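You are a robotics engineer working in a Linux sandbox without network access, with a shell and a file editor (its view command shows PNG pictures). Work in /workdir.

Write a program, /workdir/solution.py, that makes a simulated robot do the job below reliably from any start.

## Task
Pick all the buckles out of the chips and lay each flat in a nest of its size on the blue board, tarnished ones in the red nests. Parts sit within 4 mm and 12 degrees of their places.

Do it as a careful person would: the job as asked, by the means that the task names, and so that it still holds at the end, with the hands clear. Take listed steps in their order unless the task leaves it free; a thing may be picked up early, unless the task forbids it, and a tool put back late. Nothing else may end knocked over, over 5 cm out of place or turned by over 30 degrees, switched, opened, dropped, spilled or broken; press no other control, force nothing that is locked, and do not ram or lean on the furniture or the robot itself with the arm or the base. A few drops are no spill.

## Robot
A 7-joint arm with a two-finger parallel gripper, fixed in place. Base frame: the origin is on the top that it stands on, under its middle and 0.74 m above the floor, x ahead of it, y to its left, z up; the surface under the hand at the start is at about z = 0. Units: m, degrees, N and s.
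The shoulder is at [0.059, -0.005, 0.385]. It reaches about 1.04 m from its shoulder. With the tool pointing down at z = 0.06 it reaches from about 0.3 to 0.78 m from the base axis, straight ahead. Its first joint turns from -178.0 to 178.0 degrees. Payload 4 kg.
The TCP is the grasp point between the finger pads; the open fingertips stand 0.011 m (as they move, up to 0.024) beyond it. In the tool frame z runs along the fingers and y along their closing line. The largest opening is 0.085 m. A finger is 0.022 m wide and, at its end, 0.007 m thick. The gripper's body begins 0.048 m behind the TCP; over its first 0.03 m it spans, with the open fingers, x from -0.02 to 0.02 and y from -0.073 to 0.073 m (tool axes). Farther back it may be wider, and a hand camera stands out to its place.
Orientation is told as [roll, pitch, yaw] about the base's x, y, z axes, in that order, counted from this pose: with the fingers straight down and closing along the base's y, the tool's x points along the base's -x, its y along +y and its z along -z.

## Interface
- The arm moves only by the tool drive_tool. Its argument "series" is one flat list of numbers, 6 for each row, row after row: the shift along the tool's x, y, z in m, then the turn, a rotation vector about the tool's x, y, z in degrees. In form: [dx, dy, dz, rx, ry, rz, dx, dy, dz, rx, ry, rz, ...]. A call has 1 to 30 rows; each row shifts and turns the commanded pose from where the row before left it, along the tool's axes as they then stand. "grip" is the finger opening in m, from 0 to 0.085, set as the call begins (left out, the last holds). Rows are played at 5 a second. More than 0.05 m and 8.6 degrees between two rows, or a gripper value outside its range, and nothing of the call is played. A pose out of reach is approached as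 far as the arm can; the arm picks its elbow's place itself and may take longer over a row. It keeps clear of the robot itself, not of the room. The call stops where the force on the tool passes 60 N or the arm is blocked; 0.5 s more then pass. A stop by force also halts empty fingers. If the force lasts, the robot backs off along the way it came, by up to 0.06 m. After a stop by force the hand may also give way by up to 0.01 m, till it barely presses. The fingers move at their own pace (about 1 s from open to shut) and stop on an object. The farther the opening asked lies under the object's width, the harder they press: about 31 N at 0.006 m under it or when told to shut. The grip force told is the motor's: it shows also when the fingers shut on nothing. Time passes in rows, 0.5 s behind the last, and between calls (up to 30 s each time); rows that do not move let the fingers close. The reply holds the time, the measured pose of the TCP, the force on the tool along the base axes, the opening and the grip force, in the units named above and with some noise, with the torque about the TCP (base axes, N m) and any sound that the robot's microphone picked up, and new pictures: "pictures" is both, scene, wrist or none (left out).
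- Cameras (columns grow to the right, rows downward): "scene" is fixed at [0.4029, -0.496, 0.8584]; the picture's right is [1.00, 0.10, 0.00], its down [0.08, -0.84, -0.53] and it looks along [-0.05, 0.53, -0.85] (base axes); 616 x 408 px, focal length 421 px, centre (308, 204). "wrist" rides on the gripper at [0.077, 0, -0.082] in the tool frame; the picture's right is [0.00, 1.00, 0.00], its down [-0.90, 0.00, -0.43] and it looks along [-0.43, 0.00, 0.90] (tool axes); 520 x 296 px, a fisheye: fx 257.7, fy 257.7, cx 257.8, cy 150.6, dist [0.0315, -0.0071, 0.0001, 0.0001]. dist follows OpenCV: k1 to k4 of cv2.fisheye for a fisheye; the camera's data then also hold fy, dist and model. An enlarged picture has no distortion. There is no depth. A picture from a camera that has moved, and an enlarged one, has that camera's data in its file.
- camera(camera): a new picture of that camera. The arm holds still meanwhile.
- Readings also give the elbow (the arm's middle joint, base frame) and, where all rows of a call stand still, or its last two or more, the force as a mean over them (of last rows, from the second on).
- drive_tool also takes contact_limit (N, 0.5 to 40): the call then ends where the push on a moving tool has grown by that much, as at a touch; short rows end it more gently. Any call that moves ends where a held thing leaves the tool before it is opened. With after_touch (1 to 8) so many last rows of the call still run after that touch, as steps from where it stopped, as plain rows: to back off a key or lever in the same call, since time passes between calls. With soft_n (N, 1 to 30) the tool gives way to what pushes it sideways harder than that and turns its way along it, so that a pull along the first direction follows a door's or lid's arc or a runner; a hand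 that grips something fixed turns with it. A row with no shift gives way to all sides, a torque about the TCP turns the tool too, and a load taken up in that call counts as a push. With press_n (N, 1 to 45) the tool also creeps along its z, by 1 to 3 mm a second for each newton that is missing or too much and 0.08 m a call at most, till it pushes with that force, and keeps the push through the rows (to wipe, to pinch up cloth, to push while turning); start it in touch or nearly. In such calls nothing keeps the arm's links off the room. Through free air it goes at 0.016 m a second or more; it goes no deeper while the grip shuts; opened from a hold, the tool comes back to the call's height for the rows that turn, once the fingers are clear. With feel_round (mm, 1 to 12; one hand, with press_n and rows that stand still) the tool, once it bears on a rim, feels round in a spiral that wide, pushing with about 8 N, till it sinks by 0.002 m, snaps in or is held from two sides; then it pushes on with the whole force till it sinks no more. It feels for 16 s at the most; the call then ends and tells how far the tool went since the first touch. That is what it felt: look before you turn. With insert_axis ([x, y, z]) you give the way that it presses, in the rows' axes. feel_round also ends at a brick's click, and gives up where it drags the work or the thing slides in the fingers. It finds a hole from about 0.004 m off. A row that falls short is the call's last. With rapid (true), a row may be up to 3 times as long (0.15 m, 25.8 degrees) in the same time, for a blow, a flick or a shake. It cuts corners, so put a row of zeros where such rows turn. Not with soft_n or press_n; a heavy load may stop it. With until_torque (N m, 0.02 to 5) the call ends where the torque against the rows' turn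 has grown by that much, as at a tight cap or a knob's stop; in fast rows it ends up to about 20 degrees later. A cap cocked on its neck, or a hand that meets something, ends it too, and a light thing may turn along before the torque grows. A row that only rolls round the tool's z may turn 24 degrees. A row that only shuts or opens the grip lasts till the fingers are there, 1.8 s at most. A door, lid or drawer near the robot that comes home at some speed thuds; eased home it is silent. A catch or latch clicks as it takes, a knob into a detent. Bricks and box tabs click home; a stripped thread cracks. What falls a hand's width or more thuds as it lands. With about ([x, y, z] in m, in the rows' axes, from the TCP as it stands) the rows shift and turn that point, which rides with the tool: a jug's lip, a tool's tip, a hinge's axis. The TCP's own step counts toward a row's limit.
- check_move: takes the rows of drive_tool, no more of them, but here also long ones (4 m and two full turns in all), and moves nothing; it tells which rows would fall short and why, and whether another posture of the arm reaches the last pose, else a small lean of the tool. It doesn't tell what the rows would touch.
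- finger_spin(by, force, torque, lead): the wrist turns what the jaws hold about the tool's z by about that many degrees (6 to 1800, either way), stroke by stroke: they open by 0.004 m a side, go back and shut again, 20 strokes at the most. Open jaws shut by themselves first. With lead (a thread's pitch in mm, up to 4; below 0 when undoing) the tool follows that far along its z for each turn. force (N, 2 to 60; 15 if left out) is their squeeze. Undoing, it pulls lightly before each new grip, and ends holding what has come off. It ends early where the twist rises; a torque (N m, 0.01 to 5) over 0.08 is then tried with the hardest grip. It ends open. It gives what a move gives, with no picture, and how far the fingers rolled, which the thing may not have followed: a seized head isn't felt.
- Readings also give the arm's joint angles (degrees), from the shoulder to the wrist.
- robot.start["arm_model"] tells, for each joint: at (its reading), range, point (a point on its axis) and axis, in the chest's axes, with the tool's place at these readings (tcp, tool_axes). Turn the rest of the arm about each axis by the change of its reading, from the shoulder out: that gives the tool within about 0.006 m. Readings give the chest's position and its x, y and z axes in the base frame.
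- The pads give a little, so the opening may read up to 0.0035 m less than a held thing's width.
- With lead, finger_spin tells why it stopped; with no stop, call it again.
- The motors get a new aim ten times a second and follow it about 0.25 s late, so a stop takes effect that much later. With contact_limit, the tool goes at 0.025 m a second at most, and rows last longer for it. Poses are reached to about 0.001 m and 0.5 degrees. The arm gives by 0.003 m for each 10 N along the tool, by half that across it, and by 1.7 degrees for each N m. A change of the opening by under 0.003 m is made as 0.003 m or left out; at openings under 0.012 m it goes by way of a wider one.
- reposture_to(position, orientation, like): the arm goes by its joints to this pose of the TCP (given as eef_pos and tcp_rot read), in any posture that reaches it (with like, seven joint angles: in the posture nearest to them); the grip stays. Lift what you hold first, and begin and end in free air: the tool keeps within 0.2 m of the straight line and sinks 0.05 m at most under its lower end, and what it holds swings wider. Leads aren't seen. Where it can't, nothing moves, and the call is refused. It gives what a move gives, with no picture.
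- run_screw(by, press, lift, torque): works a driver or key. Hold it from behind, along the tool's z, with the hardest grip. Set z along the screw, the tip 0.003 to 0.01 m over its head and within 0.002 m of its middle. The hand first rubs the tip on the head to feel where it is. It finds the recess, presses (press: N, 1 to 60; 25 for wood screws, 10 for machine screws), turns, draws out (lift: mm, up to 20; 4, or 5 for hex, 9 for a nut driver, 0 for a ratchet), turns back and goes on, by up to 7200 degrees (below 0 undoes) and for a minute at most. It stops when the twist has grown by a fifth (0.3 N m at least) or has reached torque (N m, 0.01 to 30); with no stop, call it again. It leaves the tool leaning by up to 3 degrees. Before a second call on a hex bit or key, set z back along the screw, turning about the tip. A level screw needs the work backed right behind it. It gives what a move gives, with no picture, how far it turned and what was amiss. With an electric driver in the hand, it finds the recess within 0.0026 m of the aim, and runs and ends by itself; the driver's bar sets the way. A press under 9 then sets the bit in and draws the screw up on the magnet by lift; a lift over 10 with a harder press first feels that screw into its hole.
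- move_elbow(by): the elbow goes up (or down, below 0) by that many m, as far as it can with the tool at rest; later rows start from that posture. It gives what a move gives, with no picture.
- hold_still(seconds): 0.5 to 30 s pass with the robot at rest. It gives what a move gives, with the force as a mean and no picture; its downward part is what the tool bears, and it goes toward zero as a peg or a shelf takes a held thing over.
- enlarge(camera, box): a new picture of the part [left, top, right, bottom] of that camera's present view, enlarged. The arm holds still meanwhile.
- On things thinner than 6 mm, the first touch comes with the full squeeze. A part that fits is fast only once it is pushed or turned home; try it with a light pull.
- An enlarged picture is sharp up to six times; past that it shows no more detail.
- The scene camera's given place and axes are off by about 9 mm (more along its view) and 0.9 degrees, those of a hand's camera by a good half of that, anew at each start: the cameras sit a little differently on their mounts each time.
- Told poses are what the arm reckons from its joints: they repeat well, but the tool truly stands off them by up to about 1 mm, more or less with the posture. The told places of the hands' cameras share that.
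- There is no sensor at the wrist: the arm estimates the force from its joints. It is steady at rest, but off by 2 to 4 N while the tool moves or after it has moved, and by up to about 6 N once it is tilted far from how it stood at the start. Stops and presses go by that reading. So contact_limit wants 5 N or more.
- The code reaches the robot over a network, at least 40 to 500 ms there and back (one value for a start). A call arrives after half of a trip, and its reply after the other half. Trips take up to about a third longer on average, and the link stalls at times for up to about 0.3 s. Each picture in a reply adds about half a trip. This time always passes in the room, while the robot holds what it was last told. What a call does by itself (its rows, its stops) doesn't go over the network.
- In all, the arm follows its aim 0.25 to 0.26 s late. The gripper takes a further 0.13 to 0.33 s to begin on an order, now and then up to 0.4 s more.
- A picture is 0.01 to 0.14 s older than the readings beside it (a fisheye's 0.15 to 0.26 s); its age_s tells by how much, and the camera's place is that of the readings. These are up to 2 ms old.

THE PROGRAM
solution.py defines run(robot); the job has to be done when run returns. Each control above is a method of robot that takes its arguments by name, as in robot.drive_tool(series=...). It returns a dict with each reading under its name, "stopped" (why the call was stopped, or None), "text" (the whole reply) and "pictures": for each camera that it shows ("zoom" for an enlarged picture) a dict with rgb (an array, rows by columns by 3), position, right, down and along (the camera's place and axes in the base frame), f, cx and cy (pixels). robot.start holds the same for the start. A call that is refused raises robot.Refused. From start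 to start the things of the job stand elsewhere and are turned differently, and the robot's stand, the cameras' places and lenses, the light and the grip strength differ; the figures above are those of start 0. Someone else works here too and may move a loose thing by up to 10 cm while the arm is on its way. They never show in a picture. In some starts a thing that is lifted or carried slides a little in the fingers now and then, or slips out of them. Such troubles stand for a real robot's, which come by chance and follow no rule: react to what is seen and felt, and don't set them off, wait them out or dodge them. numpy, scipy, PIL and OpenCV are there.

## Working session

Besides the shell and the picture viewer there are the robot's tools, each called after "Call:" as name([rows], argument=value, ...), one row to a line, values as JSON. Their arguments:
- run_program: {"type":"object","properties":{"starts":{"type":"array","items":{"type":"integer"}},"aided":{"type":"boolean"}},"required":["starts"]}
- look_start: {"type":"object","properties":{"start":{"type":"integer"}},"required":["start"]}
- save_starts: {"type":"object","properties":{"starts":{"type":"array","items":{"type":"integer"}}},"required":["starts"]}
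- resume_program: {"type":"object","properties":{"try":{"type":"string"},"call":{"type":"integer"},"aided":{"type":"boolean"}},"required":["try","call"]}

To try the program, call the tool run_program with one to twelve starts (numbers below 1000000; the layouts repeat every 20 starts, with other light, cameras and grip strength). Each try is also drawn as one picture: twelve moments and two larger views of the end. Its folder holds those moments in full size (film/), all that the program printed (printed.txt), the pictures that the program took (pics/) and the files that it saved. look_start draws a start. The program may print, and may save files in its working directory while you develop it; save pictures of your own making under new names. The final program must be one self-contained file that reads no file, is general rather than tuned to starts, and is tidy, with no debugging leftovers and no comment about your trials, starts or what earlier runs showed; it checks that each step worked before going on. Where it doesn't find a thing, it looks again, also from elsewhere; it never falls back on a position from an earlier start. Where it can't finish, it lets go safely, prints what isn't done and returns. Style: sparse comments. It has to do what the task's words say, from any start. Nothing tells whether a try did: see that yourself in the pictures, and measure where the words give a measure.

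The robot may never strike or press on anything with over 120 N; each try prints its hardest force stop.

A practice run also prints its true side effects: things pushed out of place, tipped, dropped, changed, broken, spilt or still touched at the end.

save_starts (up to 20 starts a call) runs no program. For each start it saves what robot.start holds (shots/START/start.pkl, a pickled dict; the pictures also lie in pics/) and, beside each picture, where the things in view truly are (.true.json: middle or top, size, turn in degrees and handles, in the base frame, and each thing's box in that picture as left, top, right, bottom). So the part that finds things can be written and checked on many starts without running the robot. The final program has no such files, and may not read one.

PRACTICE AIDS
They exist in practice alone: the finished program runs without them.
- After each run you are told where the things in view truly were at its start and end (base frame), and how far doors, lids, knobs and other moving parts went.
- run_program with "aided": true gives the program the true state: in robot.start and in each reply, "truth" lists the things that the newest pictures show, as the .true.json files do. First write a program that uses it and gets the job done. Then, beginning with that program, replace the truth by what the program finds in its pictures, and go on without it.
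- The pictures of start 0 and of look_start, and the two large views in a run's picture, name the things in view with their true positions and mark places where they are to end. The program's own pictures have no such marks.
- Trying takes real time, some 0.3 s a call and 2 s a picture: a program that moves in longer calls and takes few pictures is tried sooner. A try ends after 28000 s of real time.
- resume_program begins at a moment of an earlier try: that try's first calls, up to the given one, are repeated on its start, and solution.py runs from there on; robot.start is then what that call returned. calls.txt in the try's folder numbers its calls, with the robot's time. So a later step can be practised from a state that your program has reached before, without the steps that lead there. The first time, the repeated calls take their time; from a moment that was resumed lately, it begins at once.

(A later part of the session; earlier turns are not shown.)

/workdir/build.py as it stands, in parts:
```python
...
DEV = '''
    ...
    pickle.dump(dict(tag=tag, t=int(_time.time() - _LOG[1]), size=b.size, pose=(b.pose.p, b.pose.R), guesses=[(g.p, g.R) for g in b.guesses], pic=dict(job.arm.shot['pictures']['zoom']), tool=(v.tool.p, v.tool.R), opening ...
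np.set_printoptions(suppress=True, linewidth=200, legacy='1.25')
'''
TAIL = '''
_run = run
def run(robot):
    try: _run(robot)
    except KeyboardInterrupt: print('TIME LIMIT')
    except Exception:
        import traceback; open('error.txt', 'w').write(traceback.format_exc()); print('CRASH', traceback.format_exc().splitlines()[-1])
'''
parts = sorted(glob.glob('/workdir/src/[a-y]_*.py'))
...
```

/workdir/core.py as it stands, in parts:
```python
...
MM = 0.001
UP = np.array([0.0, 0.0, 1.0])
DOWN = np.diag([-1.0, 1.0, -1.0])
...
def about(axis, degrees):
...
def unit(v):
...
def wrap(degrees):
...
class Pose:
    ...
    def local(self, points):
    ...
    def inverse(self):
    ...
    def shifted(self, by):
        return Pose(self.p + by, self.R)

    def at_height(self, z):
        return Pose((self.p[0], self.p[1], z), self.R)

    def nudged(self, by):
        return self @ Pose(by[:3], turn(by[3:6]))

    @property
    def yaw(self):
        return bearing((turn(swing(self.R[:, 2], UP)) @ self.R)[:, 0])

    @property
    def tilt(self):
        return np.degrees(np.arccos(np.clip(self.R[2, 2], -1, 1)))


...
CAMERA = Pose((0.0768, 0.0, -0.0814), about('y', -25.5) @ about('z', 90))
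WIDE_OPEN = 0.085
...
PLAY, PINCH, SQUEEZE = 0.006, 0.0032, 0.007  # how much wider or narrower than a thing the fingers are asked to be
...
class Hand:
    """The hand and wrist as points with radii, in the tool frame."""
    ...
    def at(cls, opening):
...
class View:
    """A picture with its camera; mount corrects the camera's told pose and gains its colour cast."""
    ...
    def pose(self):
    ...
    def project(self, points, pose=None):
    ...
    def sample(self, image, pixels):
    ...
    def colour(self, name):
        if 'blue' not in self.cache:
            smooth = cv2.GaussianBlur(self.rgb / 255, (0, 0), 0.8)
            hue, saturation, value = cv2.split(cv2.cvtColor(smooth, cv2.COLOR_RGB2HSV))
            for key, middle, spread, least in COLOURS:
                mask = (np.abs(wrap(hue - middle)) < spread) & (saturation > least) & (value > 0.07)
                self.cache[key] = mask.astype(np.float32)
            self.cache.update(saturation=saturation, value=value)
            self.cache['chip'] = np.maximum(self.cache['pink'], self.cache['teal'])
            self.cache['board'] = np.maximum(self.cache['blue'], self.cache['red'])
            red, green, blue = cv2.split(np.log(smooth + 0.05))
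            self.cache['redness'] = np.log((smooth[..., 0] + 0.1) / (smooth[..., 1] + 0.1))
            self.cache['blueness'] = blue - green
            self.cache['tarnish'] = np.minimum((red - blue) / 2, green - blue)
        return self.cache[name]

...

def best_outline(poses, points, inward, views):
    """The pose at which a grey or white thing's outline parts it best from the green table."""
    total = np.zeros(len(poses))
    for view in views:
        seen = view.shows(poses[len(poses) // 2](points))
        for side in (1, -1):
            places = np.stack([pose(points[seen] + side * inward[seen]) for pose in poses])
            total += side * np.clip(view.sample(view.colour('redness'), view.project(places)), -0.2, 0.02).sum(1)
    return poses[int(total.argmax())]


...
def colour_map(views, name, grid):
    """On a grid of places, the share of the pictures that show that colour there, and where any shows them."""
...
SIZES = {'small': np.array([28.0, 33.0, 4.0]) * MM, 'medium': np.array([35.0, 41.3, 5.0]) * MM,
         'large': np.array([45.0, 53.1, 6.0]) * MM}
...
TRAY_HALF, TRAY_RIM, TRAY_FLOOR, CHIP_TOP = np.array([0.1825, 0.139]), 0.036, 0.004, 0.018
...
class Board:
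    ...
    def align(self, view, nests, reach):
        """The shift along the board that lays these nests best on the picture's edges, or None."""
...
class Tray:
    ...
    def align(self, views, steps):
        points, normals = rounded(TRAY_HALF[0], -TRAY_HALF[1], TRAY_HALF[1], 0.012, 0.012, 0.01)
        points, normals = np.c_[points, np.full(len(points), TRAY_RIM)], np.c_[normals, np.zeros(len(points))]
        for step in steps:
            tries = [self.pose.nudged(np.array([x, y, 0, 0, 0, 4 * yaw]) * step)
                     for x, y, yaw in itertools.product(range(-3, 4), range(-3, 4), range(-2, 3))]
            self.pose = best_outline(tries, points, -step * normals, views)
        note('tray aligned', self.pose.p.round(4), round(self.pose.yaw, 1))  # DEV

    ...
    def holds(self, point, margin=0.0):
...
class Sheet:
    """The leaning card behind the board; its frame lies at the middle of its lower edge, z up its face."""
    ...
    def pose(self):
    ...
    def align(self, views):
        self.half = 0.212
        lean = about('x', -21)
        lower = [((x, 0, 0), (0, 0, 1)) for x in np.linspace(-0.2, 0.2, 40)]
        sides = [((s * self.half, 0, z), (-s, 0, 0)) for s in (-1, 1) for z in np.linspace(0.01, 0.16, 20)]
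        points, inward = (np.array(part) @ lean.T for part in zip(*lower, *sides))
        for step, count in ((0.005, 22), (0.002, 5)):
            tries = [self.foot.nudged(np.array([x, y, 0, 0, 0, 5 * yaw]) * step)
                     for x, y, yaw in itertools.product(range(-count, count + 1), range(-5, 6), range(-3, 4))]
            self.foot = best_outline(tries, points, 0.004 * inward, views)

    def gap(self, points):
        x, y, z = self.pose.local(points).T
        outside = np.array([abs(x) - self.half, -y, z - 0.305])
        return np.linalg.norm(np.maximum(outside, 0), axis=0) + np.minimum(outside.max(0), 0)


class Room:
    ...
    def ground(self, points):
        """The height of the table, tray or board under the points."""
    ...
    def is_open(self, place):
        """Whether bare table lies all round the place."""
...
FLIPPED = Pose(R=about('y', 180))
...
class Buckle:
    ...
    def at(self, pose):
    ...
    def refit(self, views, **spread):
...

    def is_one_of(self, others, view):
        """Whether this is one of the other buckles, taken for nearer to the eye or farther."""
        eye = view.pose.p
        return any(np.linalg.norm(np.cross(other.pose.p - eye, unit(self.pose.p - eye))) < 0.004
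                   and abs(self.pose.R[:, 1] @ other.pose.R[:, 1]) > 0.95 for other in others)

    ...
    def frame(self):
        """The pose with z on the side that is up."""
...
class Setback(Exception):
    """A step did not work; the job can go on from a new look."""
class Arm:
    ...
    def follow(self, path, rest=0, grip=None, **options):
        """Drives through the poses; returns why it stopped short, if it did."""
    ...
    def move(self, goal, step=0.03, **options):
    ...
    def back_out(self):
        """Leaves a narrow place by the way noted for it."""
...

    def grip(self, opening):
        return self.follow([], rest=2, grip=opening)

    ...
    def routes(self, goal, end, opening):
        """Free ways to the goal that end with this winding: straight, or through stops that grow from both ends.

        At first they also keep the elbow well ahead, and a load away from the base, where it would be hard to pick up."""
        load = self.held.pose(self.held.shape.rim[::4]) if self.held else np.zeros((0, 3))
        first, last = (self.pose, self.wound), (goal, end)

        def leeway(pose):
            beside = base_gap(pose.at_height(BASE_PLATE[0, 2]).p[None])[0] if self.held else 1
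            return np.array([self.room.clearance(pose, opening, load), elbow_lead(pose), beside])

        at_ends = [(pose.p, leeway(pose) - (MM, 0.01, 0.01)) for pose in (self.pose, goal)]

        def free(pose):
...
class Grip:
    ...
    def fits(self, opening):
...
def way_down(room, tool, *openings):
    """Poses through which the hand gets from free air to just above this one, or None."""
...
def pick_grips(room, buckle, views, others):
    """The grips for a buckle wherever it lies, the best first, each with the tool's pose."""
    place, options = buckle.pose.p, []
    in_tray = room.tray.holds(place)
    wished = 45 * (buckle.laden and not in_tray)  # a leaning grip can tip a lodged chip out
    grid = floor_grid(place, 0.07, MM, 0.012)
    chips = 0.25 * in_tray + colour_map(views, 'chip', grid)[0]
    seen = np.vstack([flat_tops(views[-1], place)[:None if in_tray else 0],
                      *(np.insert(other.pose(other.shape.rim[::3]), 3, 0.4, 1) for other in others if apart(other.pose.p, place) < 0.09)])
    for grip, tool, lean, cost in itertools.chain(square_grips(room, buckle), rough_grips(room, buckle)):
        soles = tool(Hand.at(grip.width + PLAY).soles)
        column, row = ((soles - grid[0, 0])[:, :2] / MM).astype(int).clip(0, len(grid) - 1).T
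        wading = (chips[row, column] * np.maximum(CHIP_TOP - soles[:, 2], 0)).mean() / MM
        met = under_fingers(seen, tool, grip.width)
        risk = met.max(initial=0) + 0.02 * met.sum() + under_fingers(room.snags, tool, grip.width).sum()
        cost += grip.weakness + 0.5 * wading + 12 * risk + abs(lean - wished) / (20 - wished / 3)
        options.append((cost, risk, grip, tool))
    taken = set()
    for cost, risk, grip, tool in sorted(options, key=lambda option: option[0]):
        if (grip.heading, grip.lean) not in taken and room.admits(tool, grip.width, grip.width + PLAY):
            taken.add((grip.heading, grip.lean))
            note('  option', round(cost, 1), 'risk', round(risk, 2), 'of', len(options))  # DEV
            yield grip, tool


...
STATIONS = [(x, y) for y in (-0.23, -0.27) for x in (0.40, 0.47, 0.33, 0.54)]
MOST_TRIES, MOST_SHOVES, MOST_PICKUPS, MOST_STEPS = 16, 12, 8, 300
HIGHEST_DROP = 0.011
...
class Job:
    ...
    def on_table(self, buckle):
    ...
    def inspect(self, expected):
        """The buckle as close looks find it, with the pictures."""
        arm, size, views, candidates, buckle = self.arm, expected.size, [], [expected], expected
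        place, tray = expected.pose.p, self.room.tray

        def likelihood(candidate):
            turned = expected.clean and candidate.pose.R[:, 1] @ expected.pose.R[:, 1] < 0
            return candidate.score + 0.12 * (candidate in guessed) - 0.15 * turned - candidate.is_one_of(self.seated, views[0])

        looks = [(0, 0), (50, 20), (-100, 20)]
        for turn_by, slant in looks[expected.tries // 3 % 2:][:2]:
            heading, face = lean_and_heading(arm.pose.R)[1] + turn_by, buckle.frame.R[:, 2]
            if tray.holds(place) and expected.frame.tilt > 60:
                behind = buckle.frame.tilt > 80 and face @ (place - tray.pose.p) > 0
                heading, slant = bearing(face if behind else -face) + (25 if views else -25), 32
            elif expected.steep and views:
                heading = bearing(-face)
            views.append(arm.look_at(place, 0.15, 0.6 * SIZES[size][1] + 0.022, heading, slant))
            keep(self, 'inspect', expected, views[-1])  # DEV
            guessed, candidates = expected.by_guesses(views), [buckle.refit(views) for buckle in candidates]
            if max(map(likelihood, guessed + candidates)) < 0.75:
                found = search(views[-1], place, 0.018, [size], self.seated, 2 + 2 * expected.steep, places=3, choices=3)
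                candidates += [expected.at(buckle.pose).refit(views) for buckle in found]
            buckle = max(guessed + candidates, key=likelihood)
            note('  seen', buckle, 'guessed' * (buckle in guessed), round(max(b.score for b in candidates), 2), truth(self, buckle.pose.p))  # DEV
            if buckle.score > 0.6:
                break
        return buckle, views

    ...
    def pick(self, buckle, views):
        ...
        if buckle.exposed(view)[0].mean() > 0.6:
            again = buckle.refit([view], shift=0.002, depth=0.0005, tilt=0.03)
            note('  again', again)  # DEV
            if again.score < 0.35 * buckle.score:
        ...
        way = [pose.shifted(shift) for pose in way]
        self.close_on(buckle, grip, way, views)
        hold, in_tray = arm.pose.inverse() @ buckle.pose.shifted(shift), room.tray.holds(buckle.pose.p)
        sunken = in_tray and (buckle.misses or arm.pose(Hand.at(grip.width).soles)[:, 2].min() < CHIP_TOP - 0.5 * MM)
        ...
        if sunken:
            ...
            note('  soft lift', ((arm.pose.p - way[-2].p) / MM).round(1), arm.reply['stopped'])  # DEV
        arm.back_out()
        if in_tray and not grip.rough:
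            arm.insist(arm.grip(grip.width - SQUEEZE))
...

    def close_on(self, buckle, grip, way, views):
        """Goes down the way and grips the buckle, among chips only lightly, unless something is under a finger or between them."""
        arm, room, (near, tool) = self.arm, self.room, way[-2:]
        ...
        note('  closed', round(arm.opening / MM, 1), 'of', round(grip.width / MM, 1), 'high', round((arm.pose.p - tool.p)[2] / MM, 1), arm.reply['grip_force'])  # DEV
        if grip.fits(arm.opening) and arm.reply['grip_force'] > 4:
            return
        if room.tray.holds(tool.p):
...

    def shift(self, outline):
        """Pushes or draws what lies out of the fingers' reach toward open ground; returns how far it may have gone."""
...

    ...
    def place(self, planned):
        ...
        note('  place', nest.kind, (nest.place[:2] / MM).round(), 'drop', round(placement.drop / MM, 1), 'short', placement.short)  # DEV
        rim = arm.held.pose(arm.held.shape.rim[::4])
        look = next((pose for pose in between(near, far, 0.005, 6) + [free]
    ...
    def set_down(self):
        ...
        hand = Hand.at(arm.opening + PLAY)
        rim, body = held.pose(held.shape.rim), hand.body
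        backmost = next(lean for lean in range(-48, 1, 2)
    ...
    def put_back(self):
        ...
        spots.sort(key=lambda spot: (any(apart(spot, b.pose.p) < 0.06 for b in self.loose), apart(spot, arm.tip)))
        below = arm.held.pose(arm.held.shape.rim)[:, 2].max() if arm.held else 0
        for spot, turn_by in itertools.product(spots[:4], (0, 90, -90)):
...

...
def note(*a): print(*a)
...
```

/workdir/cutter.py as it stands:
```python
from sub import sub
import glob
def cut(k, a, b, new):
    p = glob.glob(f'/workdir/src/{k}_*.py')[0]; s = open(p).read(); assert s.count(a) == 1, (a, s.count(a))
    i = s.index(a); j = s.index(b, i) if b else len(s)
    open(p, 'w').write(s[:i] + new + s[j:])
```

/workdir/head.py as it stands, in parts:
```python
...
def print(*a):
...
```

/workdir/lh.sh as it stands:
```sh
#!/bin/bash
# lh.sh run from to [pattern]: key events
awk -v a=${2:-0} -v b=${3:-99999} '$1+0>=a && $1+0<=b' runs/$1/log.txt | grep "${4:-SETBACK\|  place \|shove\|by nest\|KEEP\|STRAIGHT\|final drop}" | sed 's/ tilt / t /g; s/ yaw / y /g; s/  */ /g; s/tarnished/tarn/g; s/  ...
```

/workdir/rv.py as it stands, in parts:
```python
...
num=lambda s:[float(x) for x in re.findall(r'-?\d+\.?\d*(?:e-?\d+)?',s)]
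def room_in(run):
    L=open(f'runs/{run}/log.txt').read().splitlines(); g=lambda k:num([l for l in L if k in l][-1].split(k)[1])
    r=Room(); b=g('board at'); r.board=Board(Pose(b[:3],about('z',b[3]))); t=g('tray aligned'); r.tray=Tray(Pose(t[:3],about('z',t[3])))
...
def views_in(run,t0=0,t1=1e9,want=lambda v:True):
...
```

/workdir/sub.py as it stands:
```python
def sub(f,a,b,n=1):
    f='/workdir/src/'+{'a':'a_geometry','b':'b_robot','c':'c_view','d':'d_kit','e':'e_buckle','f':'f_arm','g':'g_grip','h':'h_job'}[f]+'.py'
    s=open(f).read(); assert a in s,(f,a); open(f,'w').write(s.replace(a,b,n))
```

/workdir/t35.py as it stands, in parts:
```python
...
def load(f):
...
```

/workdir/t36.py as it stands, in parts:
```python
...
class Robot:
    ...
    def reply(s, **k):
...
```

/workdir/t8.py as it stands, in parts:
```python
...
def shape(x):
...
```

View /workdir/runs/024_start246/film.png

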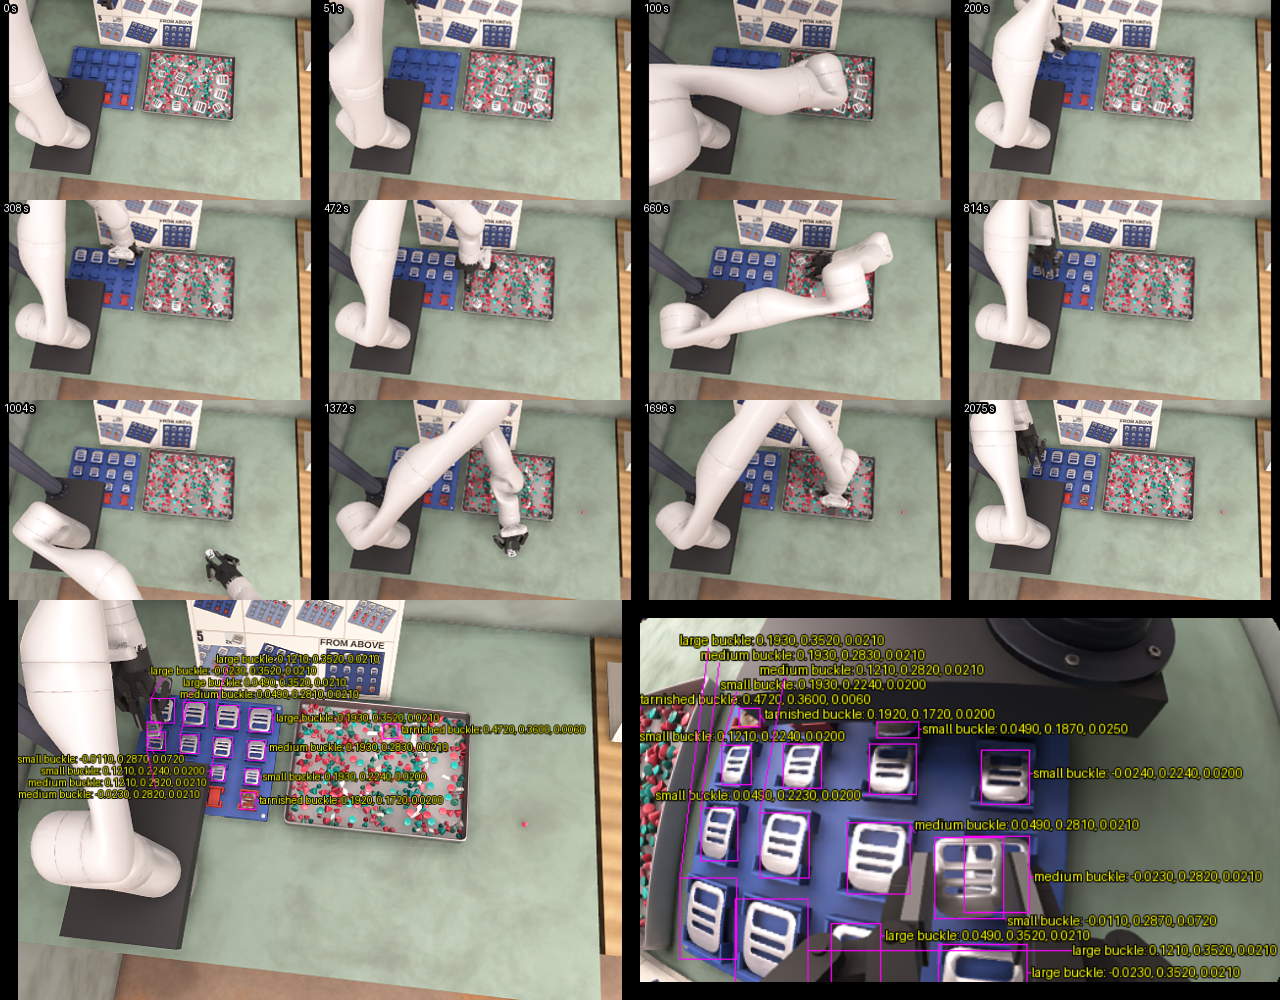

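```bash
cd /workdir && cat > t63.py <<'E'
from rv import *
import sys
def wides(run):
    r,mount,L=room_in(run); T=[]
    for l in L:
        if '    at [' in l:
            n=num(l.split(' at ')[1]); T.append((int(l.split()[0]),Pose(n[:3],Rotation.from_euler('xyz',n[3:6],degrees=True).as_matrix()@DOWN)))
    C=np.array([t[1](CAMERA.p) for t in T]); W=[]
    for f in sorted(glob.glob(f'runs/{run}/pics/*_wrist.json'),key=lambda f:int(f.split('/')[-1].split('_')[0])):
        p=json.load(open(f)); p['rgb']=cv2.imread(f[:-4]+'png')[:,:,::-1]; k=np.linalg.norm(C-p['position'],axis=1).argmin(); W.append((p,T[k][1]))
    gains=r.tray.gains([View(p) for p,_ in W[1:4]])
    return r,[View(p,t,WIDE_OPEN,mount,gains) for p,t in W]
if __name__=='__main__':
    rows=[]
    for run in sys.argv[1:]:
        r,W=wides(run); ims=[]
        for v in W[-2:]:
            im=np.clip(v.rgb,0,255).astype(np.uint8)[...,::-1].copy()
            P=[(x,0,0) for x in np.linspace(-.212,.212,40)]+[(s*.212,0,z) for s in(-1,1) for z in np.linspace(0,.16,20)]
            for q in v.project(r.sheet.pose(np.array(P))): cv2.circle(im,tuple(q.astype(int).tolist()),1,(0,0,255),-1)
            ims.append(im)
        rows.append(np.hstack(ims))
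    cv2.imwrite('v/a.png',np.vstack(rows))
E
python3 t63.py 024_start246 024_start226 024_start220
```

```text
(no output)
```

View /workdir/v/a.png

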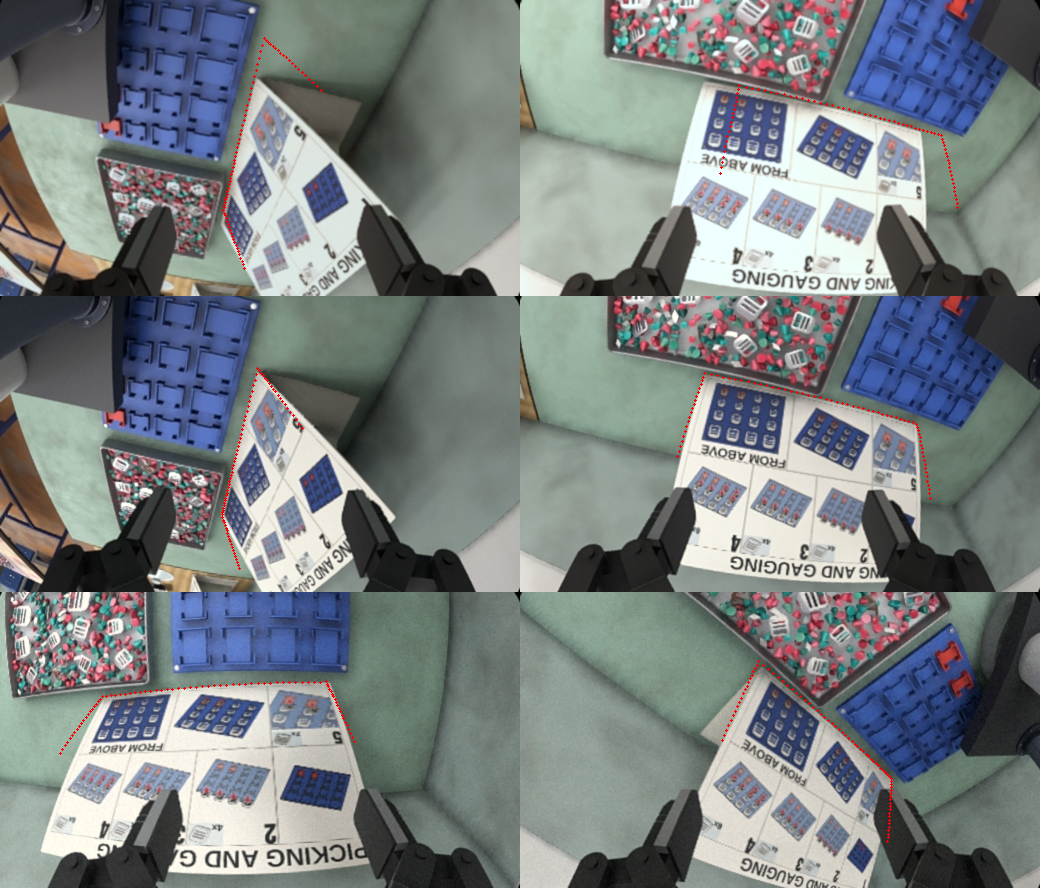

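```bash
cd /workdir && cat > e10.py <<'E'
from cutter import *
sub('c', '''def best_outline(poses, points, inward, views):
    """The pose at which a grey or white thing's outline parts it best from the green table."""''', '''def best_outline(poses, points, inward, views, shade):
    """The pose at which an outline parts a thing best from the table, which has less of that shade."""''')
sub('c', "np.clip(view.sample(view.colour('redness'), view.project(places)), -0.2, 0.02).sum(1)", "view.sample(view.colour(shade), view.project(places)).sum(1)")
sub('c', """            self.cache['blueness'] = blue - green
""", """            self.cache['grey'] = np.clip(self.cache['redness'], -0.2, 0.02)
            self.cache['white'] = np.maximum(red, np.percentile(red, 45))
            self.cache['blueness'] = blue - green
""")
sub('d', "-step * normals, views)", "-step * normals, views, 'grey')")
sub('d', "0.004 * inward, views)", "0.004 * inward, views, 'white')")
E
python3 e10.py && python3 build.py core && cat > t64.py <<'E'
from t63 import *
import core; core.note=lambda *a:None
import os
res={}
for run in sorted(os.listdir('runs')):
    if run[:3] not in ('020','021','022','023','024'): continue
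    try: r,W=wides(run)
    except Exception as e: continue
    old=r.board.pose.local(r.sheet.foot.p)[:2], wrap(r.sheet.foot.yaw-r.board.pose.yaw)
    s=Sheet(r.board); s.align(W[-2:]); new=r.board.pose.local(s.foot.p)[:2], wrap(s.foot.yaw-r.board.pose.yaw)
    res.setdefault(int(run.split('start')[1])%20,[]).append('%d,%d,%.1f>%d,%d,%.1f'%(*(old[0]/MM).round(),old[1],*(new[0]/MM).round(),new[1]))
for k in sorted(res): print(k,' '.join(res[k]))
E
time python3 t64.py
```

```text
0 90,155,2.3>88,156,2.3 88,156,2.3>88,156,2.3 95,156,2.9>95,156,2.0 97,156,2.3>95,158,2.0
1 195,161,2.9>198,163,2.9 195,161,2.9>197,163,2.9 195,161,2.3>197,161,2.3 195,161,2.3>197,161,2.3 195,160,2.3>198,161,2.3
2 172,171,0.0>175,173,0.0 173,171,0.0>177,173,0.6 169,170,0.0>173,171,0.0 168,171,0.0>173,173,0.0 169,170,0.0>173,171,0.0
3 173,165,0.3>175,166,0.9 175,165,0.6>175,166,0.3 174,165,0.6>172,165,0.0 172,165,0.6>170,166,0.0 172,166,0.6>170,166,0.0
4 225,163,0.6>228,163,0.6 228,163,0.0>227,163,-0.6 228,163,0.0>227,163,0.0 230,161,0.0>228,163,0.0
5 178,170,0.0>175,173,0.0 177,171,0.0>175,173,0.0
6 170,161,2.3>173,161,1.7 170,160,2.0>173,161,1.7 170,161,2.3>167,160,1.1 170,160,2.0>168,161,1.4 170,161,2.0>166,161,0.9 110,156,2.0>168,161,0.9
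8 177,171,0.0>178,171,0.0 178,171,0.0>180,171,0.0
9 170,170,0.0>170,171,0.0 174,170,0.0>170,171,0.0 177,171,0.0>178,173,0.0 177,171,0.0>177,173,0.0 178,171,0.0>178,173,0.0
10 177,171,0.0>178,173,0.0 177,171,0.0>178,171,0.0
13 170,171,0.0>173,171,0.0
15 147,158,2.3>147,160,2.9 146,158,2.3>149,160,2.9 147,158,2.3>148,161,2.9
16 175,173,0.0>178,173,0.0 172,171,0.0>172,173,0.0 173,171,0.0>172,173,0.0
17 170,158,1.4>174,160,1.4 173,158,1.4>172,158,1.4 180,160,1.4>180,160,1.4 182,158,2.0>180,160,1.4
real	0m27.997s
user	0m27.056s
sys	0m0.479s
```

```bash
cd /workdir && for r in 024_start226 024_start246 023_start206 022_start206; do echo == $r; grep -h -A18 'survey' runs/$r/log.txt | grep 'tarn\|survey' | cut -c1-110 | head -8; grep -h 'HANDLE <[a-z]* \[4[67][0-9][.0-9]* *3[56]' runs/$r/log.txt | cut -c1-120 | head -5; done; ls runs | grep 'start\(206\|106\|6\)$'
```

```text
== 024_start226
 128 survey 15 
   <tarnished [321.2 240.3  19.4] yaw -123.2 tilt 9.7 s 0.42 c 0.14 b 0.10>
== 024_start246
 137 survey 15 
   <tarnished [320.5 240.7  16.6] yaw -121.4 tilt 12.8 s 0.39 c 0.12 b 0.10>
== 023_start206
 102 survey 15 
   <tarnished [321.5 240.2  16.8] yaw -121.6 tilt 15.1 s 0.40 c 0.14 b 0.10> 
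2312 survey 0
2644 survey 0
2710 survey 0
2954 survey 0
3023 survey 0
1836 HANDLE <small [471.6 361.2   2.2] yaw 20.9 tilt 40.6 s 0.30 c 0.25 b 0.05> open 3
1871 HANDLE <tarnished [473.3 359.9   7.1] yaw 16.9 tilt 2.4 s 0.42 c 0.24 b 0.08> open 3
1898 HANDLE <tarnished [473.  362.1   6.3] yaw 16.0 tilt 0.6 s 0.39 c 0.23 b 0.08> open 3
1935 HANDLE <tarnished [473.3 362.    6.7] yaw 16.1 tilt 0.7 s 0.42 c 0.23 b 0.07> open 3
== 022_start206
021_start106
022_start106
023_start206grep: runs/022_start206/log.txt: No such file or directory
grep: runs/022_start206/log.txt: No such file or directory
```

```bash
cd /workdir && W=160 ./lh.sh 023_start206 1830 2400 'HANDLE\|seen\|DRAG\|SETBACK\|  grip \|closed\|soft\|examined' | head -40; python3 t53.py 023_start206 472,360,6 60 2000 0.04
```

```text
1836 HANDLE <small [471.6 361.2 2.2] y 20.9 t 40.6 s 0.30 c 0.25 b 0.05> open 3
1844 seen <tarn [473.3 360 6.6] y 17.0 t 2.8 s 0.45 c 0.26 b 0.09> 0.45 | true tarn [473 360 6] y 17.0 t 0
1851 seen <tarn [473.3 359.9 7.1] y 16.9 t 2.4 s 0.42 c 0.24 b 0.08> 0.42 | true tarn [473 360 6] y 17.0 t 0
1855 grip <grip h 180 lean -0 along 8.2 sink 3.0 bite 2.9 span 10.1> for None
1868 closed 39.6 of 33.2 high 4.2 0.6
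1869 SETBACK the fingers missed
1871 HANDLE <tarn [473.3 359.9 7.1] y 16.9 t 2.4 s 0.42 c 0.24 b 0.08> open 3
1875 seen <tarn [473.2 362.1 6.6] y 16.1 t 1.4 s 0.44 c 0.24 b 0.09> 0.44 | true tarn [472 363 6] y 16.0 t 0
1880 seen <tarn [473 362.1 6.3] y 16.0 t 0.6 s 0.39 c 0.23 b 0.08> 0.39 | true tarn [472 363 6] y 16.0 t 0
1884 grip <grip h 180 lean -1 along 0.0 sink 3.0 bite 2.9 span 15.7> for None
1894 closed 39.6 of 33.2 high 2.7 1.8
1895 SETBACK the fingers missed
1898 HANDLE <tarn [473 362.1 6.3] y 16.0 t 0.6 s 0.39 c 0.23 b 0.08> open 3
1903 seen <tarn [473.2 361.4 4.9] y 16.0 t 0.8 s 0.44 c 0.24 b 0.07> 0.44 | true tarn [472 363 6] y 16.0 t 0
1912 seen <tarn [473.3 362 6.7] y 16.1 t 0.7 s 0.42 c 0.23 b 0.07> 0.42 | true tarn [472 363 6] y 16.0 t 0
1921 grip <grip ROUGH h 315 lean 0 along -3.3 sink 2.5 bite 3.0 span 7.8> for None
1931 closed 43.6 of 37.6 high 4.1 0.8
1932 SETBACK the fingers missed
1935 HANDLE <tarn [473.3 362 6.7] y 16.1 t 0.7 s 0.42 c 0.23 b 0.07> open 3
1940 seen <tarn [473 362.6 6.1] y 15.6 t 0.1 s 0.43 c 0.23 b 0.09> 0.43 | true tarn [472 363 6] y 16.0 t 0
1948 seen <tarn [473.2 362.4 6.5] y 15.9 t 0.4 s 0.37 c 0.24 b 0.08> 0.37 | true tarn [472 363 6] y 16.0 t 0
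1954 grip <grip h 180 lean 30 along 6.2 sink 3.0 bite 1.8 span 3.9> for None
1970 closed 33.3 of 33.2 high 0.1 24.5
1973 soft lift [-0.6 -0.2 -0.1] None
1996 HANDLE <tarn [415.8 -4.5 2] y -75.0 t 0.0 s 0.37 c 0.24 b 0.08> open 3
2001 seen <tarn [417.5 -4 2.3] y -75.8 t 1.0 s 0.61 b 0.12> 0.61 | true tarn [417 -3 2] y -76.0 t 0
2012 examined <tarn [417.4 -4 2.3] y -75.7 t 0.4 s 0.60 b 0.12> things 0 clean True
2017 grip <grip h 0 lean 35 along 4.1 sink 2.0 bite 1.3 span 1.7> for [36 -94]
2028 closed 32.7 of 33.2 high 1.3 16.8
2041 SETBACK row 4: the held thing left the tool; the commanded pose is now the measured one
2048 HANDLE <tarn [130.5 162.7 22] y 7.9 t 13.6 s 0.72 b 0.10> open 3
2053 seen <tarn [131.4 163.1 25.9] y 8.4 t 16.4 s 0.71 b 0.11> 0.71 | true tarn [131 163 25] y 9.0 t 16
2062 grip <grip ROUGH h 315 lean 62 along 0.0 sink 7.1 bite 4.2 span 4.5> for None
2077 closed 27.7 of 37.3 high 2.3 13.3
2077 SETBACK row 3: the held thing left the tool; the commanded pose is now the measured one
2087 HANDLE <tarn [121.5 171.1 21] y 17.4 t 11.5 s 0.82 b 0.11> open 3
2091 seen <tarn [122.1 170.5 23.9] y 17.1 t 13.0 s 0.76 b 0.11> 0.76 | true tarn [121 171 24] y 17.0 t 13
2099 DRAG [122 171 24] [39 -10 0] lean 45.0
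2108 SETBACK the buckle has to be shifted first
2108 HANDLE <tarn [154 162 23.9] y 17.1 t 13.0 s 0.76 b 0.11> open 3
```

View /workdir/v/a.png

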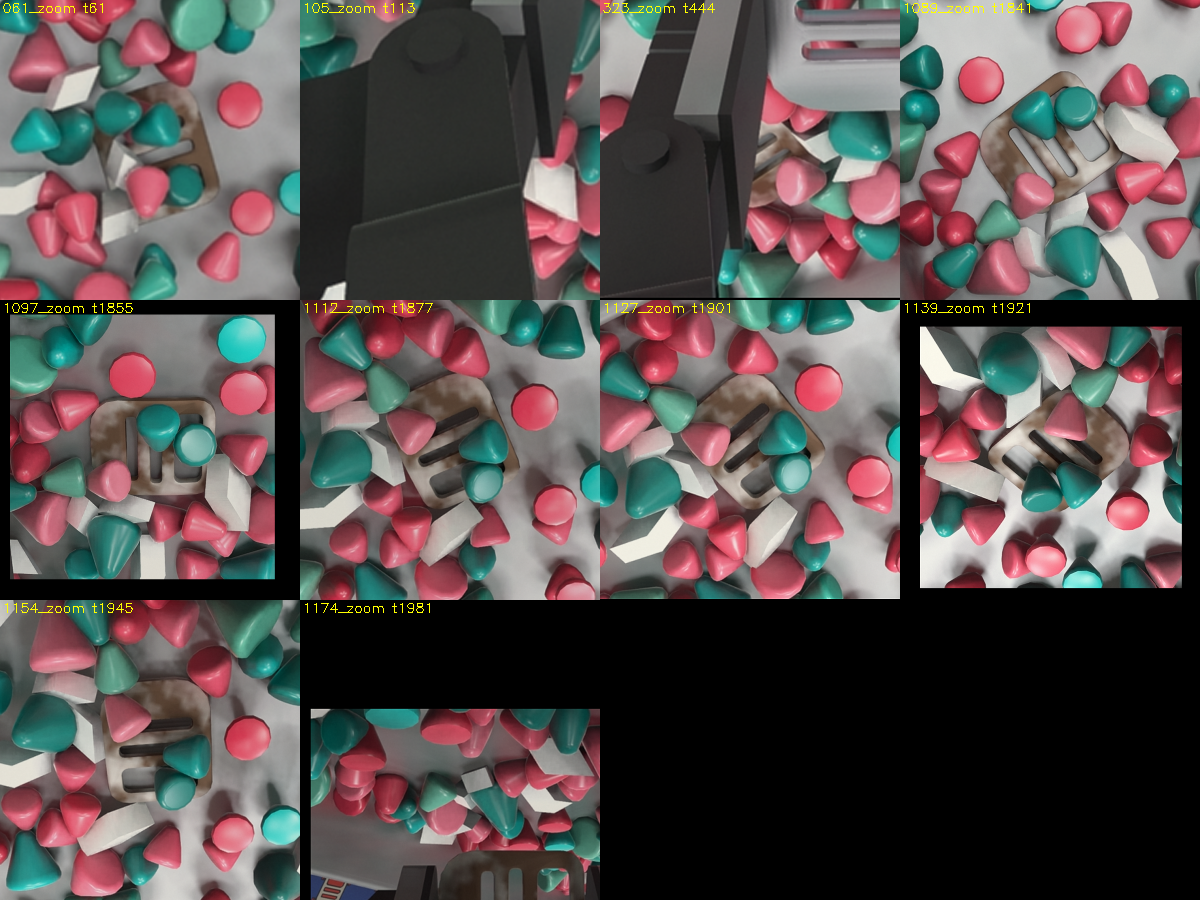

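```bash
cd /workdir && cat > e11.py <<'E'
from cutter import *
sub('d', "0.004 * inward, views, 'white')", "0.9 * step * inward, views, 'white')")
sub('d', "outside = np.array([abs(x) - self.half, -y, z - 0.305])", "outside = np.array([abs(x) - self.half, -y, z - 0.305]) - 0.002")
sub('e', '''    def is_one_of(self, others, view):''', '''    def laid_flat(self, views):
        """The fits of this buckle lying flat on the table, with either side up."""
        eye, height = views[-1].pose.p, SIZES[self.size][2] / 2
        level = Pose(eye + (self.pose.p - eye) * (eye[2] - height) / (eye[2] - self.pose.p[2]), about('z', self.frame.yaw))
        return [self.at(pose).refit(views, depth=0.0002, tilt=0.01) for pose in (level, level @ FLIPPED)]

    def is_one_of(self, others, view):''')
sub('e', '''    @property
    def laden(self):''', '''    @property
    def outline(self):
        return self.pose(self.shape.rim)

    @property
    def laden(self):''')
sub('h', '''            return candidate.score + 0.12 * (candidate in guessed) - 0.15 * turned - candidate.is_one_of(self.seated, views[0])
''', '''            buried = max(0, -0.003 - candidate.outline[:, 2].min())
            return (candidate.score + 0.12 * (candidate in guessed) - 0.15 * turned - 30 * buried
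                    - candidate.is_one_of(self.seated, views[0]))
''')
sub('h', '''            buckle = max(guessed + candidates, key=likelihood)
''', '''            clearest = max(candidates, key=lambda candidate: candidate.score)
            if self.on_table(clearest) and clearest.pose.p[2] < 0.008:
                guessed += clearest.laid_flat(views)
            buckle = max(guessed + candidates, key=likelihood)
''')
sub('f', '''    def grip(self, opening):
''', '''    def ease_up(self, height):
        """Lifts what the fingers hold, edging aside where it is caught under an upright chip; tells whether it came free."""
        self.follow([self.pose.shifted(MM * UP)], rest=2)
        unloaded = np.array(self.reply['force'])
        self.move(self.pose.at_height(height), 0.004, rest=1, contact_limit=8)
        for _ in range(36):
            if self.reply['grip_force'] < 1 or self.pose.p[2] > height - 0.002:
                break
            push = self.reply['force'] - unloaded
            aside = unit((push + self.random.normal(size=3)) * (1, 1, 0))
            caught = push[2] < -7 or np.hypot(*push[:2]) > 7
            self.follow([self.pose.shifted(0.0015 * aside if caught else 0.002 * UP)], rest=2)
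            note('    ease', push.round(1), caught)  # DEV
        return self.reply['grip_force'] >= 1 and self.pose.p[2] > height - 0.002

    def grip(self, opening):
''')
cut('h', '''        self.close_on(buckle, grip, way, views)
''', '''        arm.back_out()
        if in_tray and not grip.rough:''', '''        in_tray = room.tray.holds(buckle.pose.p)
        sunken = in_tray and (buckle.misses or way[-1](Hand.at(grip.width).soles)[:, 2].min() < CHIP_TOP - 0.5 * MM)
        gripped, closed = self.close_on(grip, way), arm.pose
        if not gripped or sunken and not arm.ease_up(way[-2].p[2]):
            self.let_be(buckle, closed(Hand.at(grip.width + PLAY).soles), views)
            arm.grip(grip.width + PLAY)
            raise Setback('the fingers missed')
        hold = closed.inverse() @ buckle.pose.shifted(shift)
        self.loose.remove(buckle)
        arm.held, arm.held_width = buckle.at(Pose(hold.p * (1, 0, 1), hold.R)), arm.opening
        arm.held.shoves, arm.held.misses, arm.held.guesses = 0, 0, []
        arm.held.clean = buckle.clean and not (sunken or buckle.laden or grip.rough)
''')
sub('h', '''    def close_on(self, buckle, grip, way, views):
        """Goes down the way and grips the buckle, among chips only lightly, unless something is under a finger or between them."""''',
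'''    def close_on(self, grip, way):
        """Goes down the way and grips, among chips only lightly; tells whether the buckle is between the fingers."""''')
cut('h', '''        if grip.fits(arm.opening) and arm.reply['grip_force'] > 4:
''', '''    def shift(self, outline):''', '''        return grip.fits(arm.opening) and arm.reply['grip_force'] > 4

    def note_miss(self, buckle, soles, views):
        """Keeps in mind where the fingers stood, since a chip may have been in their way."""
        buckle.misses += 1
        if self.room.tray.holds(buckle.pose.p):
            weights = 0.1 + colour_map(views, 'chip', soles[None] + 2 * MM * UP)[0][0]
            self.room.snags = np.vstack([self.room.snags, np.c_[soles + 2 * MM * UP, 0.8 * weights / weights.sum()]])

''')
sub('h', 'self.let_be(', 'self.note_miss(')
sub('h', 'MOST_STEPS = 16, 12, 8, 300', 'MOST_STEPS = 16, 12, 8, 220')
import re,glob
for p in glob.glob('src/[gh]_*.py'):
    s=open(p).read()
    s=re.sub(r'\b(b|buckle|other)\.pose\(\1\.shape\.rim\)', r'\1.outline', s)
    s=s.replace('other.pose(other.shape.rim[::3])','other.outline[::3]').replace('arm.held.pose(arm.held.shape.rim[::4])','arm.held.outline[::4]').replace('arm.held.pose(arm.held.shape.rim)','arm.held.outline').replace('held.pose(held.shape.rim)','held.outline')
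    open(p,'w').write(s)
sub('f','self.held.pose(self.held.shape.rim[::4])','self.held.outline[::4]')
s=open('build.py').read()
s=s.replace("np.set_printoptions(suppress=True, linewidth=200, legacy='1.25')\n'''", """np.set_printoptions(suppress=True, linewidth=200, legacy='1.25')
_view_by = Arm.view_by; _LEAF = []
def _watched(self, *a, **k):
    v = _view_by(self, *a, **k)
    for t in self.shot.get('truth') or []:
        if 'buckle' not in t['name'] and (not _LEAF or np.abs(np.subtract(_LEAF[-1], [*t['centre'], t['yaw'] / 500])).max() > 0.0015):
            _LEAF.append([*t['centre'], t['yaw'] / 500]); note('LEAFLET', t['centre'], t['yaw'])
    return v
Arm.view_by = _watched
'''""")
open('build.py','w').write(s)
E
python3 e11.py && python3 build.py core && grep -n 'shape.rim' src/*.py | cut -c1-160 && cat > t65.py <<'E'
from rv import *
import core, sys
core.note=lambda *a:None
run=sys.argv[1]
L=open(f'runs/{run}/log.txt').read().splitlines()
S=[(int(l.split()[0]),l) for l in L if '  seen <' in l and 'true' in l and int(sys.argv[2])<=int(l.split()[0])<=int(sys.argv[3])]
V=list(views_in(run,int(sys.argv[2])-20,int(sys.argv[3])))
for t,l in S:
    n=num(l.split('seen <')[1]); p=np.array(n[:3])*MM; size=l.split('<')[1].split()[0].replace('tarnished','small')
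    r,v=[x for x in V if x[1].t<=t][-1]
    if r.ground(p[None])[0] or p[2]>0.008: continue
    b=Buckle(size,Pose(p,about('z',n[3]))).refit([v]); f=b.laid_flat([v]); best=max(f,key=lambda x:x.score)
    g=[(gr,tool) for gr,tool in itertools.islice(pick_grips(r,best,[v],[]),12) if way_down(r,tool,gr.width+PLAY)]
    print(t,(p/MM).round(),'t%.0f s%.2f'%(n[4],n[5]),'| flat',(best.pose.p/MM).round(1),'%.0f'%best.pose.yaw,[round(x.score,2) for x in f],l.split('| true')[1][5:],'grips',len(g),'open',r.is_open(p))
E
python3 t65.py 024_start220 520 700; python3 t65.py 024_start229 880 1200 | head -12; python3 t65.py 024_start224 1660 2210
```

```text
src/e_buckle.py:119:        return self.pose(self.shape.rim)
src/g_grip.py:145:    depth = 0.5 * MM - (buckle.shape.rim @ lie[2]).min()
535 [259.  45.   2.] t6 s0.91 | flat [259.1  44.6   2. ] 31 [0.91, 0.94]  [260.  44.   2.] yaw -29.0 tilt 180 grips 0 open False
581 [284.  71.   1.] t6 s0.89 | flat [283.7  71.4   1.7] 93 [0.89, 0.9]  [285.  72.   2.] yaw -38.0 tilt 180 grips 1 open False
607 [296.  85.  -1.] t10 s0.87 | flat [295.1  84.1   2. ] -21 [0.74, 0.92]  [296.  84.   2.] yaw -45.0 tilt 180 grips 5 open False
637 [281.  66.  -4.] t14 s0.64 | flat [281.8  69.7   2. ] 144 [0.51, 0.78]  [282.  70.   2.] yaw -45.0 tilt 180 grips 3 open False
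653 [282.  67.  -2.] t11 s0.69 | flat [281.9  69.8   2. ] 108 [0.51, 0.78]  [282.  70.   2.] yaw -45.0 tilt 180 grips 3 open False
676 [277.  72.  -3.] t15 s0.64 | flat [281.5  69.7   2. ] 49 [0.33, 0.56]  [282.  70.   2.] yaw -45.0 tilt 180 grips 3 open False
936 [204. -15.   1.] t12 s0.24 | flat [203.4 -13.5   2. ] 3 [0.14, 0.21]  [203. -13.   2.] yaw 134.0 tilt 180 grips 0 open False
942 [203. -14.   1.] t9 s0.02 | flat [203.4 -13.2   2. ] 151 [-0.09, -0.0]  [203. -13.   2.] yaw 134.0 tilt 180 grips 0 open False
1085 [203. -13.   2.] t2 s0.90 | flat [202.7 -12.8   1.9] -46 [0.9, 0.89]  [203. -13.   2.] yaw 134.0 tilt 180 grips 0 open False
1125 [204. -12.   2.] t2 s0.90 | flat [203.9 -11.8   1.9] -46 [0.9, 0.9]  [203. -12.   2.] yaw 134.0 tilt 180 grips 0 open False
1167 [210.  -6.   0.] t7 s0.89 | flat [209.7  -5.5   1.8] 116 [0.87, 0.88]  [210.  -5.   2.] yaw 133.0 tilt 180 grips 0 open False
1188 [228.  12.  -4.] t8 s-0.01 | flat [229.4  12.8   1.9] -47 [-0.1, -0.12]  [217.   1.   2.] yaw 133.0 tilt 180 grips 0 open False
1676 [119.   6.  -3.] t40 s0.60 | flat [118.5   3.4   2. ] 137 [0.49, 0.59]  [118.   3.   2.] yaw -150.0 tilt 180 grips 0 open False
1693 [118.   6.  -3.] t39 s0.58 | flat [118.3   3.5   2. ] 177 [0.46, 0.57]  [118.   3.   2.] yaw -150.0 tilt 180 grips 0 open False
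1704 [118.   4.  -0.] t4 s0.32 | flat [120.2   3.2   2. ] 30 [0.44, 0.32]  [118.   3.   2.] yaw -150.0 tilt 180 grips 0 open False
1723 [117.   3.   0.] t4 s0.23 | flat [120.    3.1   1.8] 31 [0.29, 0.2]  [118.   3.   2.] yaw -150.0 tilt 180 grips 0 open False
1731 [119.   3.   1.] t2 s0.37 | flat [119.4   4.4   2. ] 30 [0.46, 0.33]  [118.   3.   2.] yaw -150.0 tilt 180 grips 0 open False
1790 [118.   6.  -3.] t40 s0.59 | flat [118.2   3.4   2. ] -177 [0.47, 0.59]  [118.   3.   2.] yaw -150.0 tilt 180 grips 0 open False
1798 [118.   4.  -1.] t3 s0.31 | flat [120.1   3.1   1.9] 29 [0.39, 0.34]  [118.   3.   2.] yaw -150.0 tilt 180 grips 0 open False
1909 [125.   3.  -1.] t12 s0.62 | flat [125.3   1.8   2. ] 164 [0.44, 0.56]  [125.   1.   2.] yaw -153.0 tilt 180 grips 0 open False
1928 [125.   3.  -2.] t13 s0.59 | flat [125.3   1.8   2. ] 164 [0.44, 0.56]  [125.   1.   2.] yaw -153.0 tilt 180 grips 0 open False
1936 [125.   2.   0.] t9 s0.62 | flat [124.8   1.7   1.9] -174 [0.63, 0.69]  [125.   1.   2.] yaw -153.0 tilt 180 grips 0 open False
2025 [127.   3.  -1.] t12 s0.61 | flat [127.    2.3   2. ] -178 [0.46, 0.55]  [127.   2.   2.] yaw -156.0 tilt 180 grips 0 open False
2037 [127.   3.  -1.] t12 s0.61 | flat [127.4   2.1   2.1] -147 [0.49, 0.58]  [127.   2.   2.] yaw -156.0 tilt 180 grips 0 open False
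2048 [127.   2.   0.] t14 s0.70 | flat [127.    2.    1.9] -178 [0.64, 0.68]  [127.   2.   2.] yaw -156.0 tilt 180 grips 0 open False
2106 [136.   1.  -0.] t8 s0.67 | flat [136.4   0.4   1.8] -104 [0.54, 0.66]  [136.   0.   2.] yaw -159.0 tilt 180 grips 4 open False
2126 [178.  -1.   2.] t5 s0.84 | flat [177.4  -1.5   1.7] -63 [0.82, 0.82]  [178.  -2.   2.] yaw -161.0 tilt 180 grips 10 open False
2163 [ 348. -227.   -2.] t11 s0.82 | flat [ 348.6 -225.8    2. ] -11 [0.75, 0.91]  [ 348. -226.    2.] yaw 0.0 tilt 180 grips 12 open True
2200 [ 272. -204.   -1.] t9 s0.85 | flat [ 271.2 -203.3    1.8] 123 [0.79, 0.92]  [ 271. -204.    2.] yaw -1.0 tilt 180 grips 10 open True
```

```bash
cd /workdir && W=140 ./lh.sh 024_start229 860 1500 'seen\|DRAG\|SETBACK\|  grip \|closed\|stroke\|CLEAR\|DROP' | head -64
```

```text
 896 DRAG drag_ways [196 -19 2] [42 42 0] lean 30.0 turn 20
 903 SETBACK the buckle has to be shifted first
 909 seen <small [247.4 1.5 -1.6] y 39.1 t 36.1 s -0.03 c 0.12> -0.03 
 915 seen <small [221.9 28.2 -0.9] y -132.5 t 102.5 s -0.09 b -0.09> -0.09 
 936 seen <small [204.2 -14.7 1.2] y -45.8 t 11.5 s 0.24 c 0.05> 0.24 | true smal [203 -13 2] y 134.0 t 180
 942 seen <small [203.3 -13.8 0.6] y -44.9 t 9.3 s 0.02 c 0.04> 0.02 | true smal [203 -13 2] y 134.0 t 180
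 954 CLEAR <stray [195 -23 4] 25x5 chip True>
1007 CLEAR <stray [195 -22 4] 27x6 chip False>
1046 CLEAR <stray [194 -22 4] 27x7 chip False>
1085 seen <small [202.7 -12.8 1.5] y -45.9 t 1.6 s 0.90> 0.9 | true smal [203 -13 2] y 134.0 t 180
1089 DRAG drag_ways [202 -13 1] [42 42 0] lean 30.0 turn 20
1097 SETBACK the buckle has to be shifted first
1102 seen <small [257.7 5.9 1.8] y -142.5 t 59.6 s -0.02 c 0.15> -0.02 
1108 seen <small [230 37.5 -1.2] y -133.1 t 101.6 s -0.03 b -0.10> -0.03 
1125 seen <small [203.9 -11.8 1.6] y -45.9 t 1.6 s 0.90> 0.9 | true smal [203 -12 2] y 134.0 t 180
1129 DRAG drag_ways [204 -12 1] [42 42 0] lean 30.0 turn 20
1138 SETBACK the buckle has to be shifted first
1143 seen <small [252.4 7.2 0.5] y 54.6 t 47.1 s -0.07 c 0.21> -0.07 
1150 seen <small [254.7 6.4 -0.1] y 75.6 t 76.4 s -0.07 c 0.27> -0.07 
1167 seen <small [209.6 -5.7 0.5] y -46.4 t 7.3 s 0.89> 0.89 | true smal [210 -5 2] y 133.0 t 180
1171 DRAG drag_ways [209 -6 0] [42 42 0] lean 45.0 turn 25
1181 SETBACK the buckle has to be shifted first
1188 seen <small [228.2 11.8 -3.7] y -48.4 t 8.5 s -0.01> -0.01 | true smal [217 1 2] y 133.0 t 180
1195 seen <small [264.9 17.8 -0.1] y 35.7 t 53.7 s -0.11 c 0.39> -0.11 
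1202 CLEAR <stray [228 15 4] 13x2 chip True>
1249 CLEAR <stray [229 14 4] 18x3 chip True>
1307 CLEAR <stray [229 14 4] 16x2 chip True>
1358 seen <small [218 1.1 2] y -47.3 t 3.3 s 0.93> 0.93 | true smal [217 1 2] y 133.0 t 180
1367 DRAG drag_ways [218 1 2] [42 42 0] lean 30.0 turn 20
1375 SETBACK the buckle has to be shifted first
1381 seen <small [234.8 19.5 -2.2] y -48.0 t 9.8 s 0.00> 0.0 | true smal [224 9 2] y 133.0 t 180
1388 seen <small [262.9 17.4 1.3] y 61.4 t 73.1 s -0.09 c 0.29> -0.09 
1408 seen <small [223.6 9 1.6] y -47.0 t 3.0 s 0.91> 0.91 | true smal [224 9 2] y 133.0 t 180
1415 DRAG drag_ways [223 9 1] [28 28 0] lean 45.0 turn 25
1422 SETBACK the buckle has to be shifted first
1432 seen <small [228.3 13.7 0.9] y -47.2 t 5.4 s 0.90> 0.9 | true smal [228 14 2] y 132.0 t 180
1435 DRAG drag_ways [228 13 1] [28 28 0] lean 45.0 turn 25
1443 SETBACK the buckle has to be shifted first
1452 seen <small [234.7 24.5 3.6] y -147.8 t 19.5 s -0.01> -0.01 | true smal [235 21 2] y 132.0 t 180
1465 seen <small [235.7 21.1 2.2] y -48.3 t 0.5 s 0.34> 0.34 | true smal [235 21 2] y 132.0 t 180
1484 seen <small [235.3 20.9 2.1] y -48.3 t 0.9 s 0.94> 0.94 | true smal [235 21 2] y 132.0 t 180
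1499 DRAG drag_ways [235 21 2] [42 42 0] lean 30.0 turn 20
```

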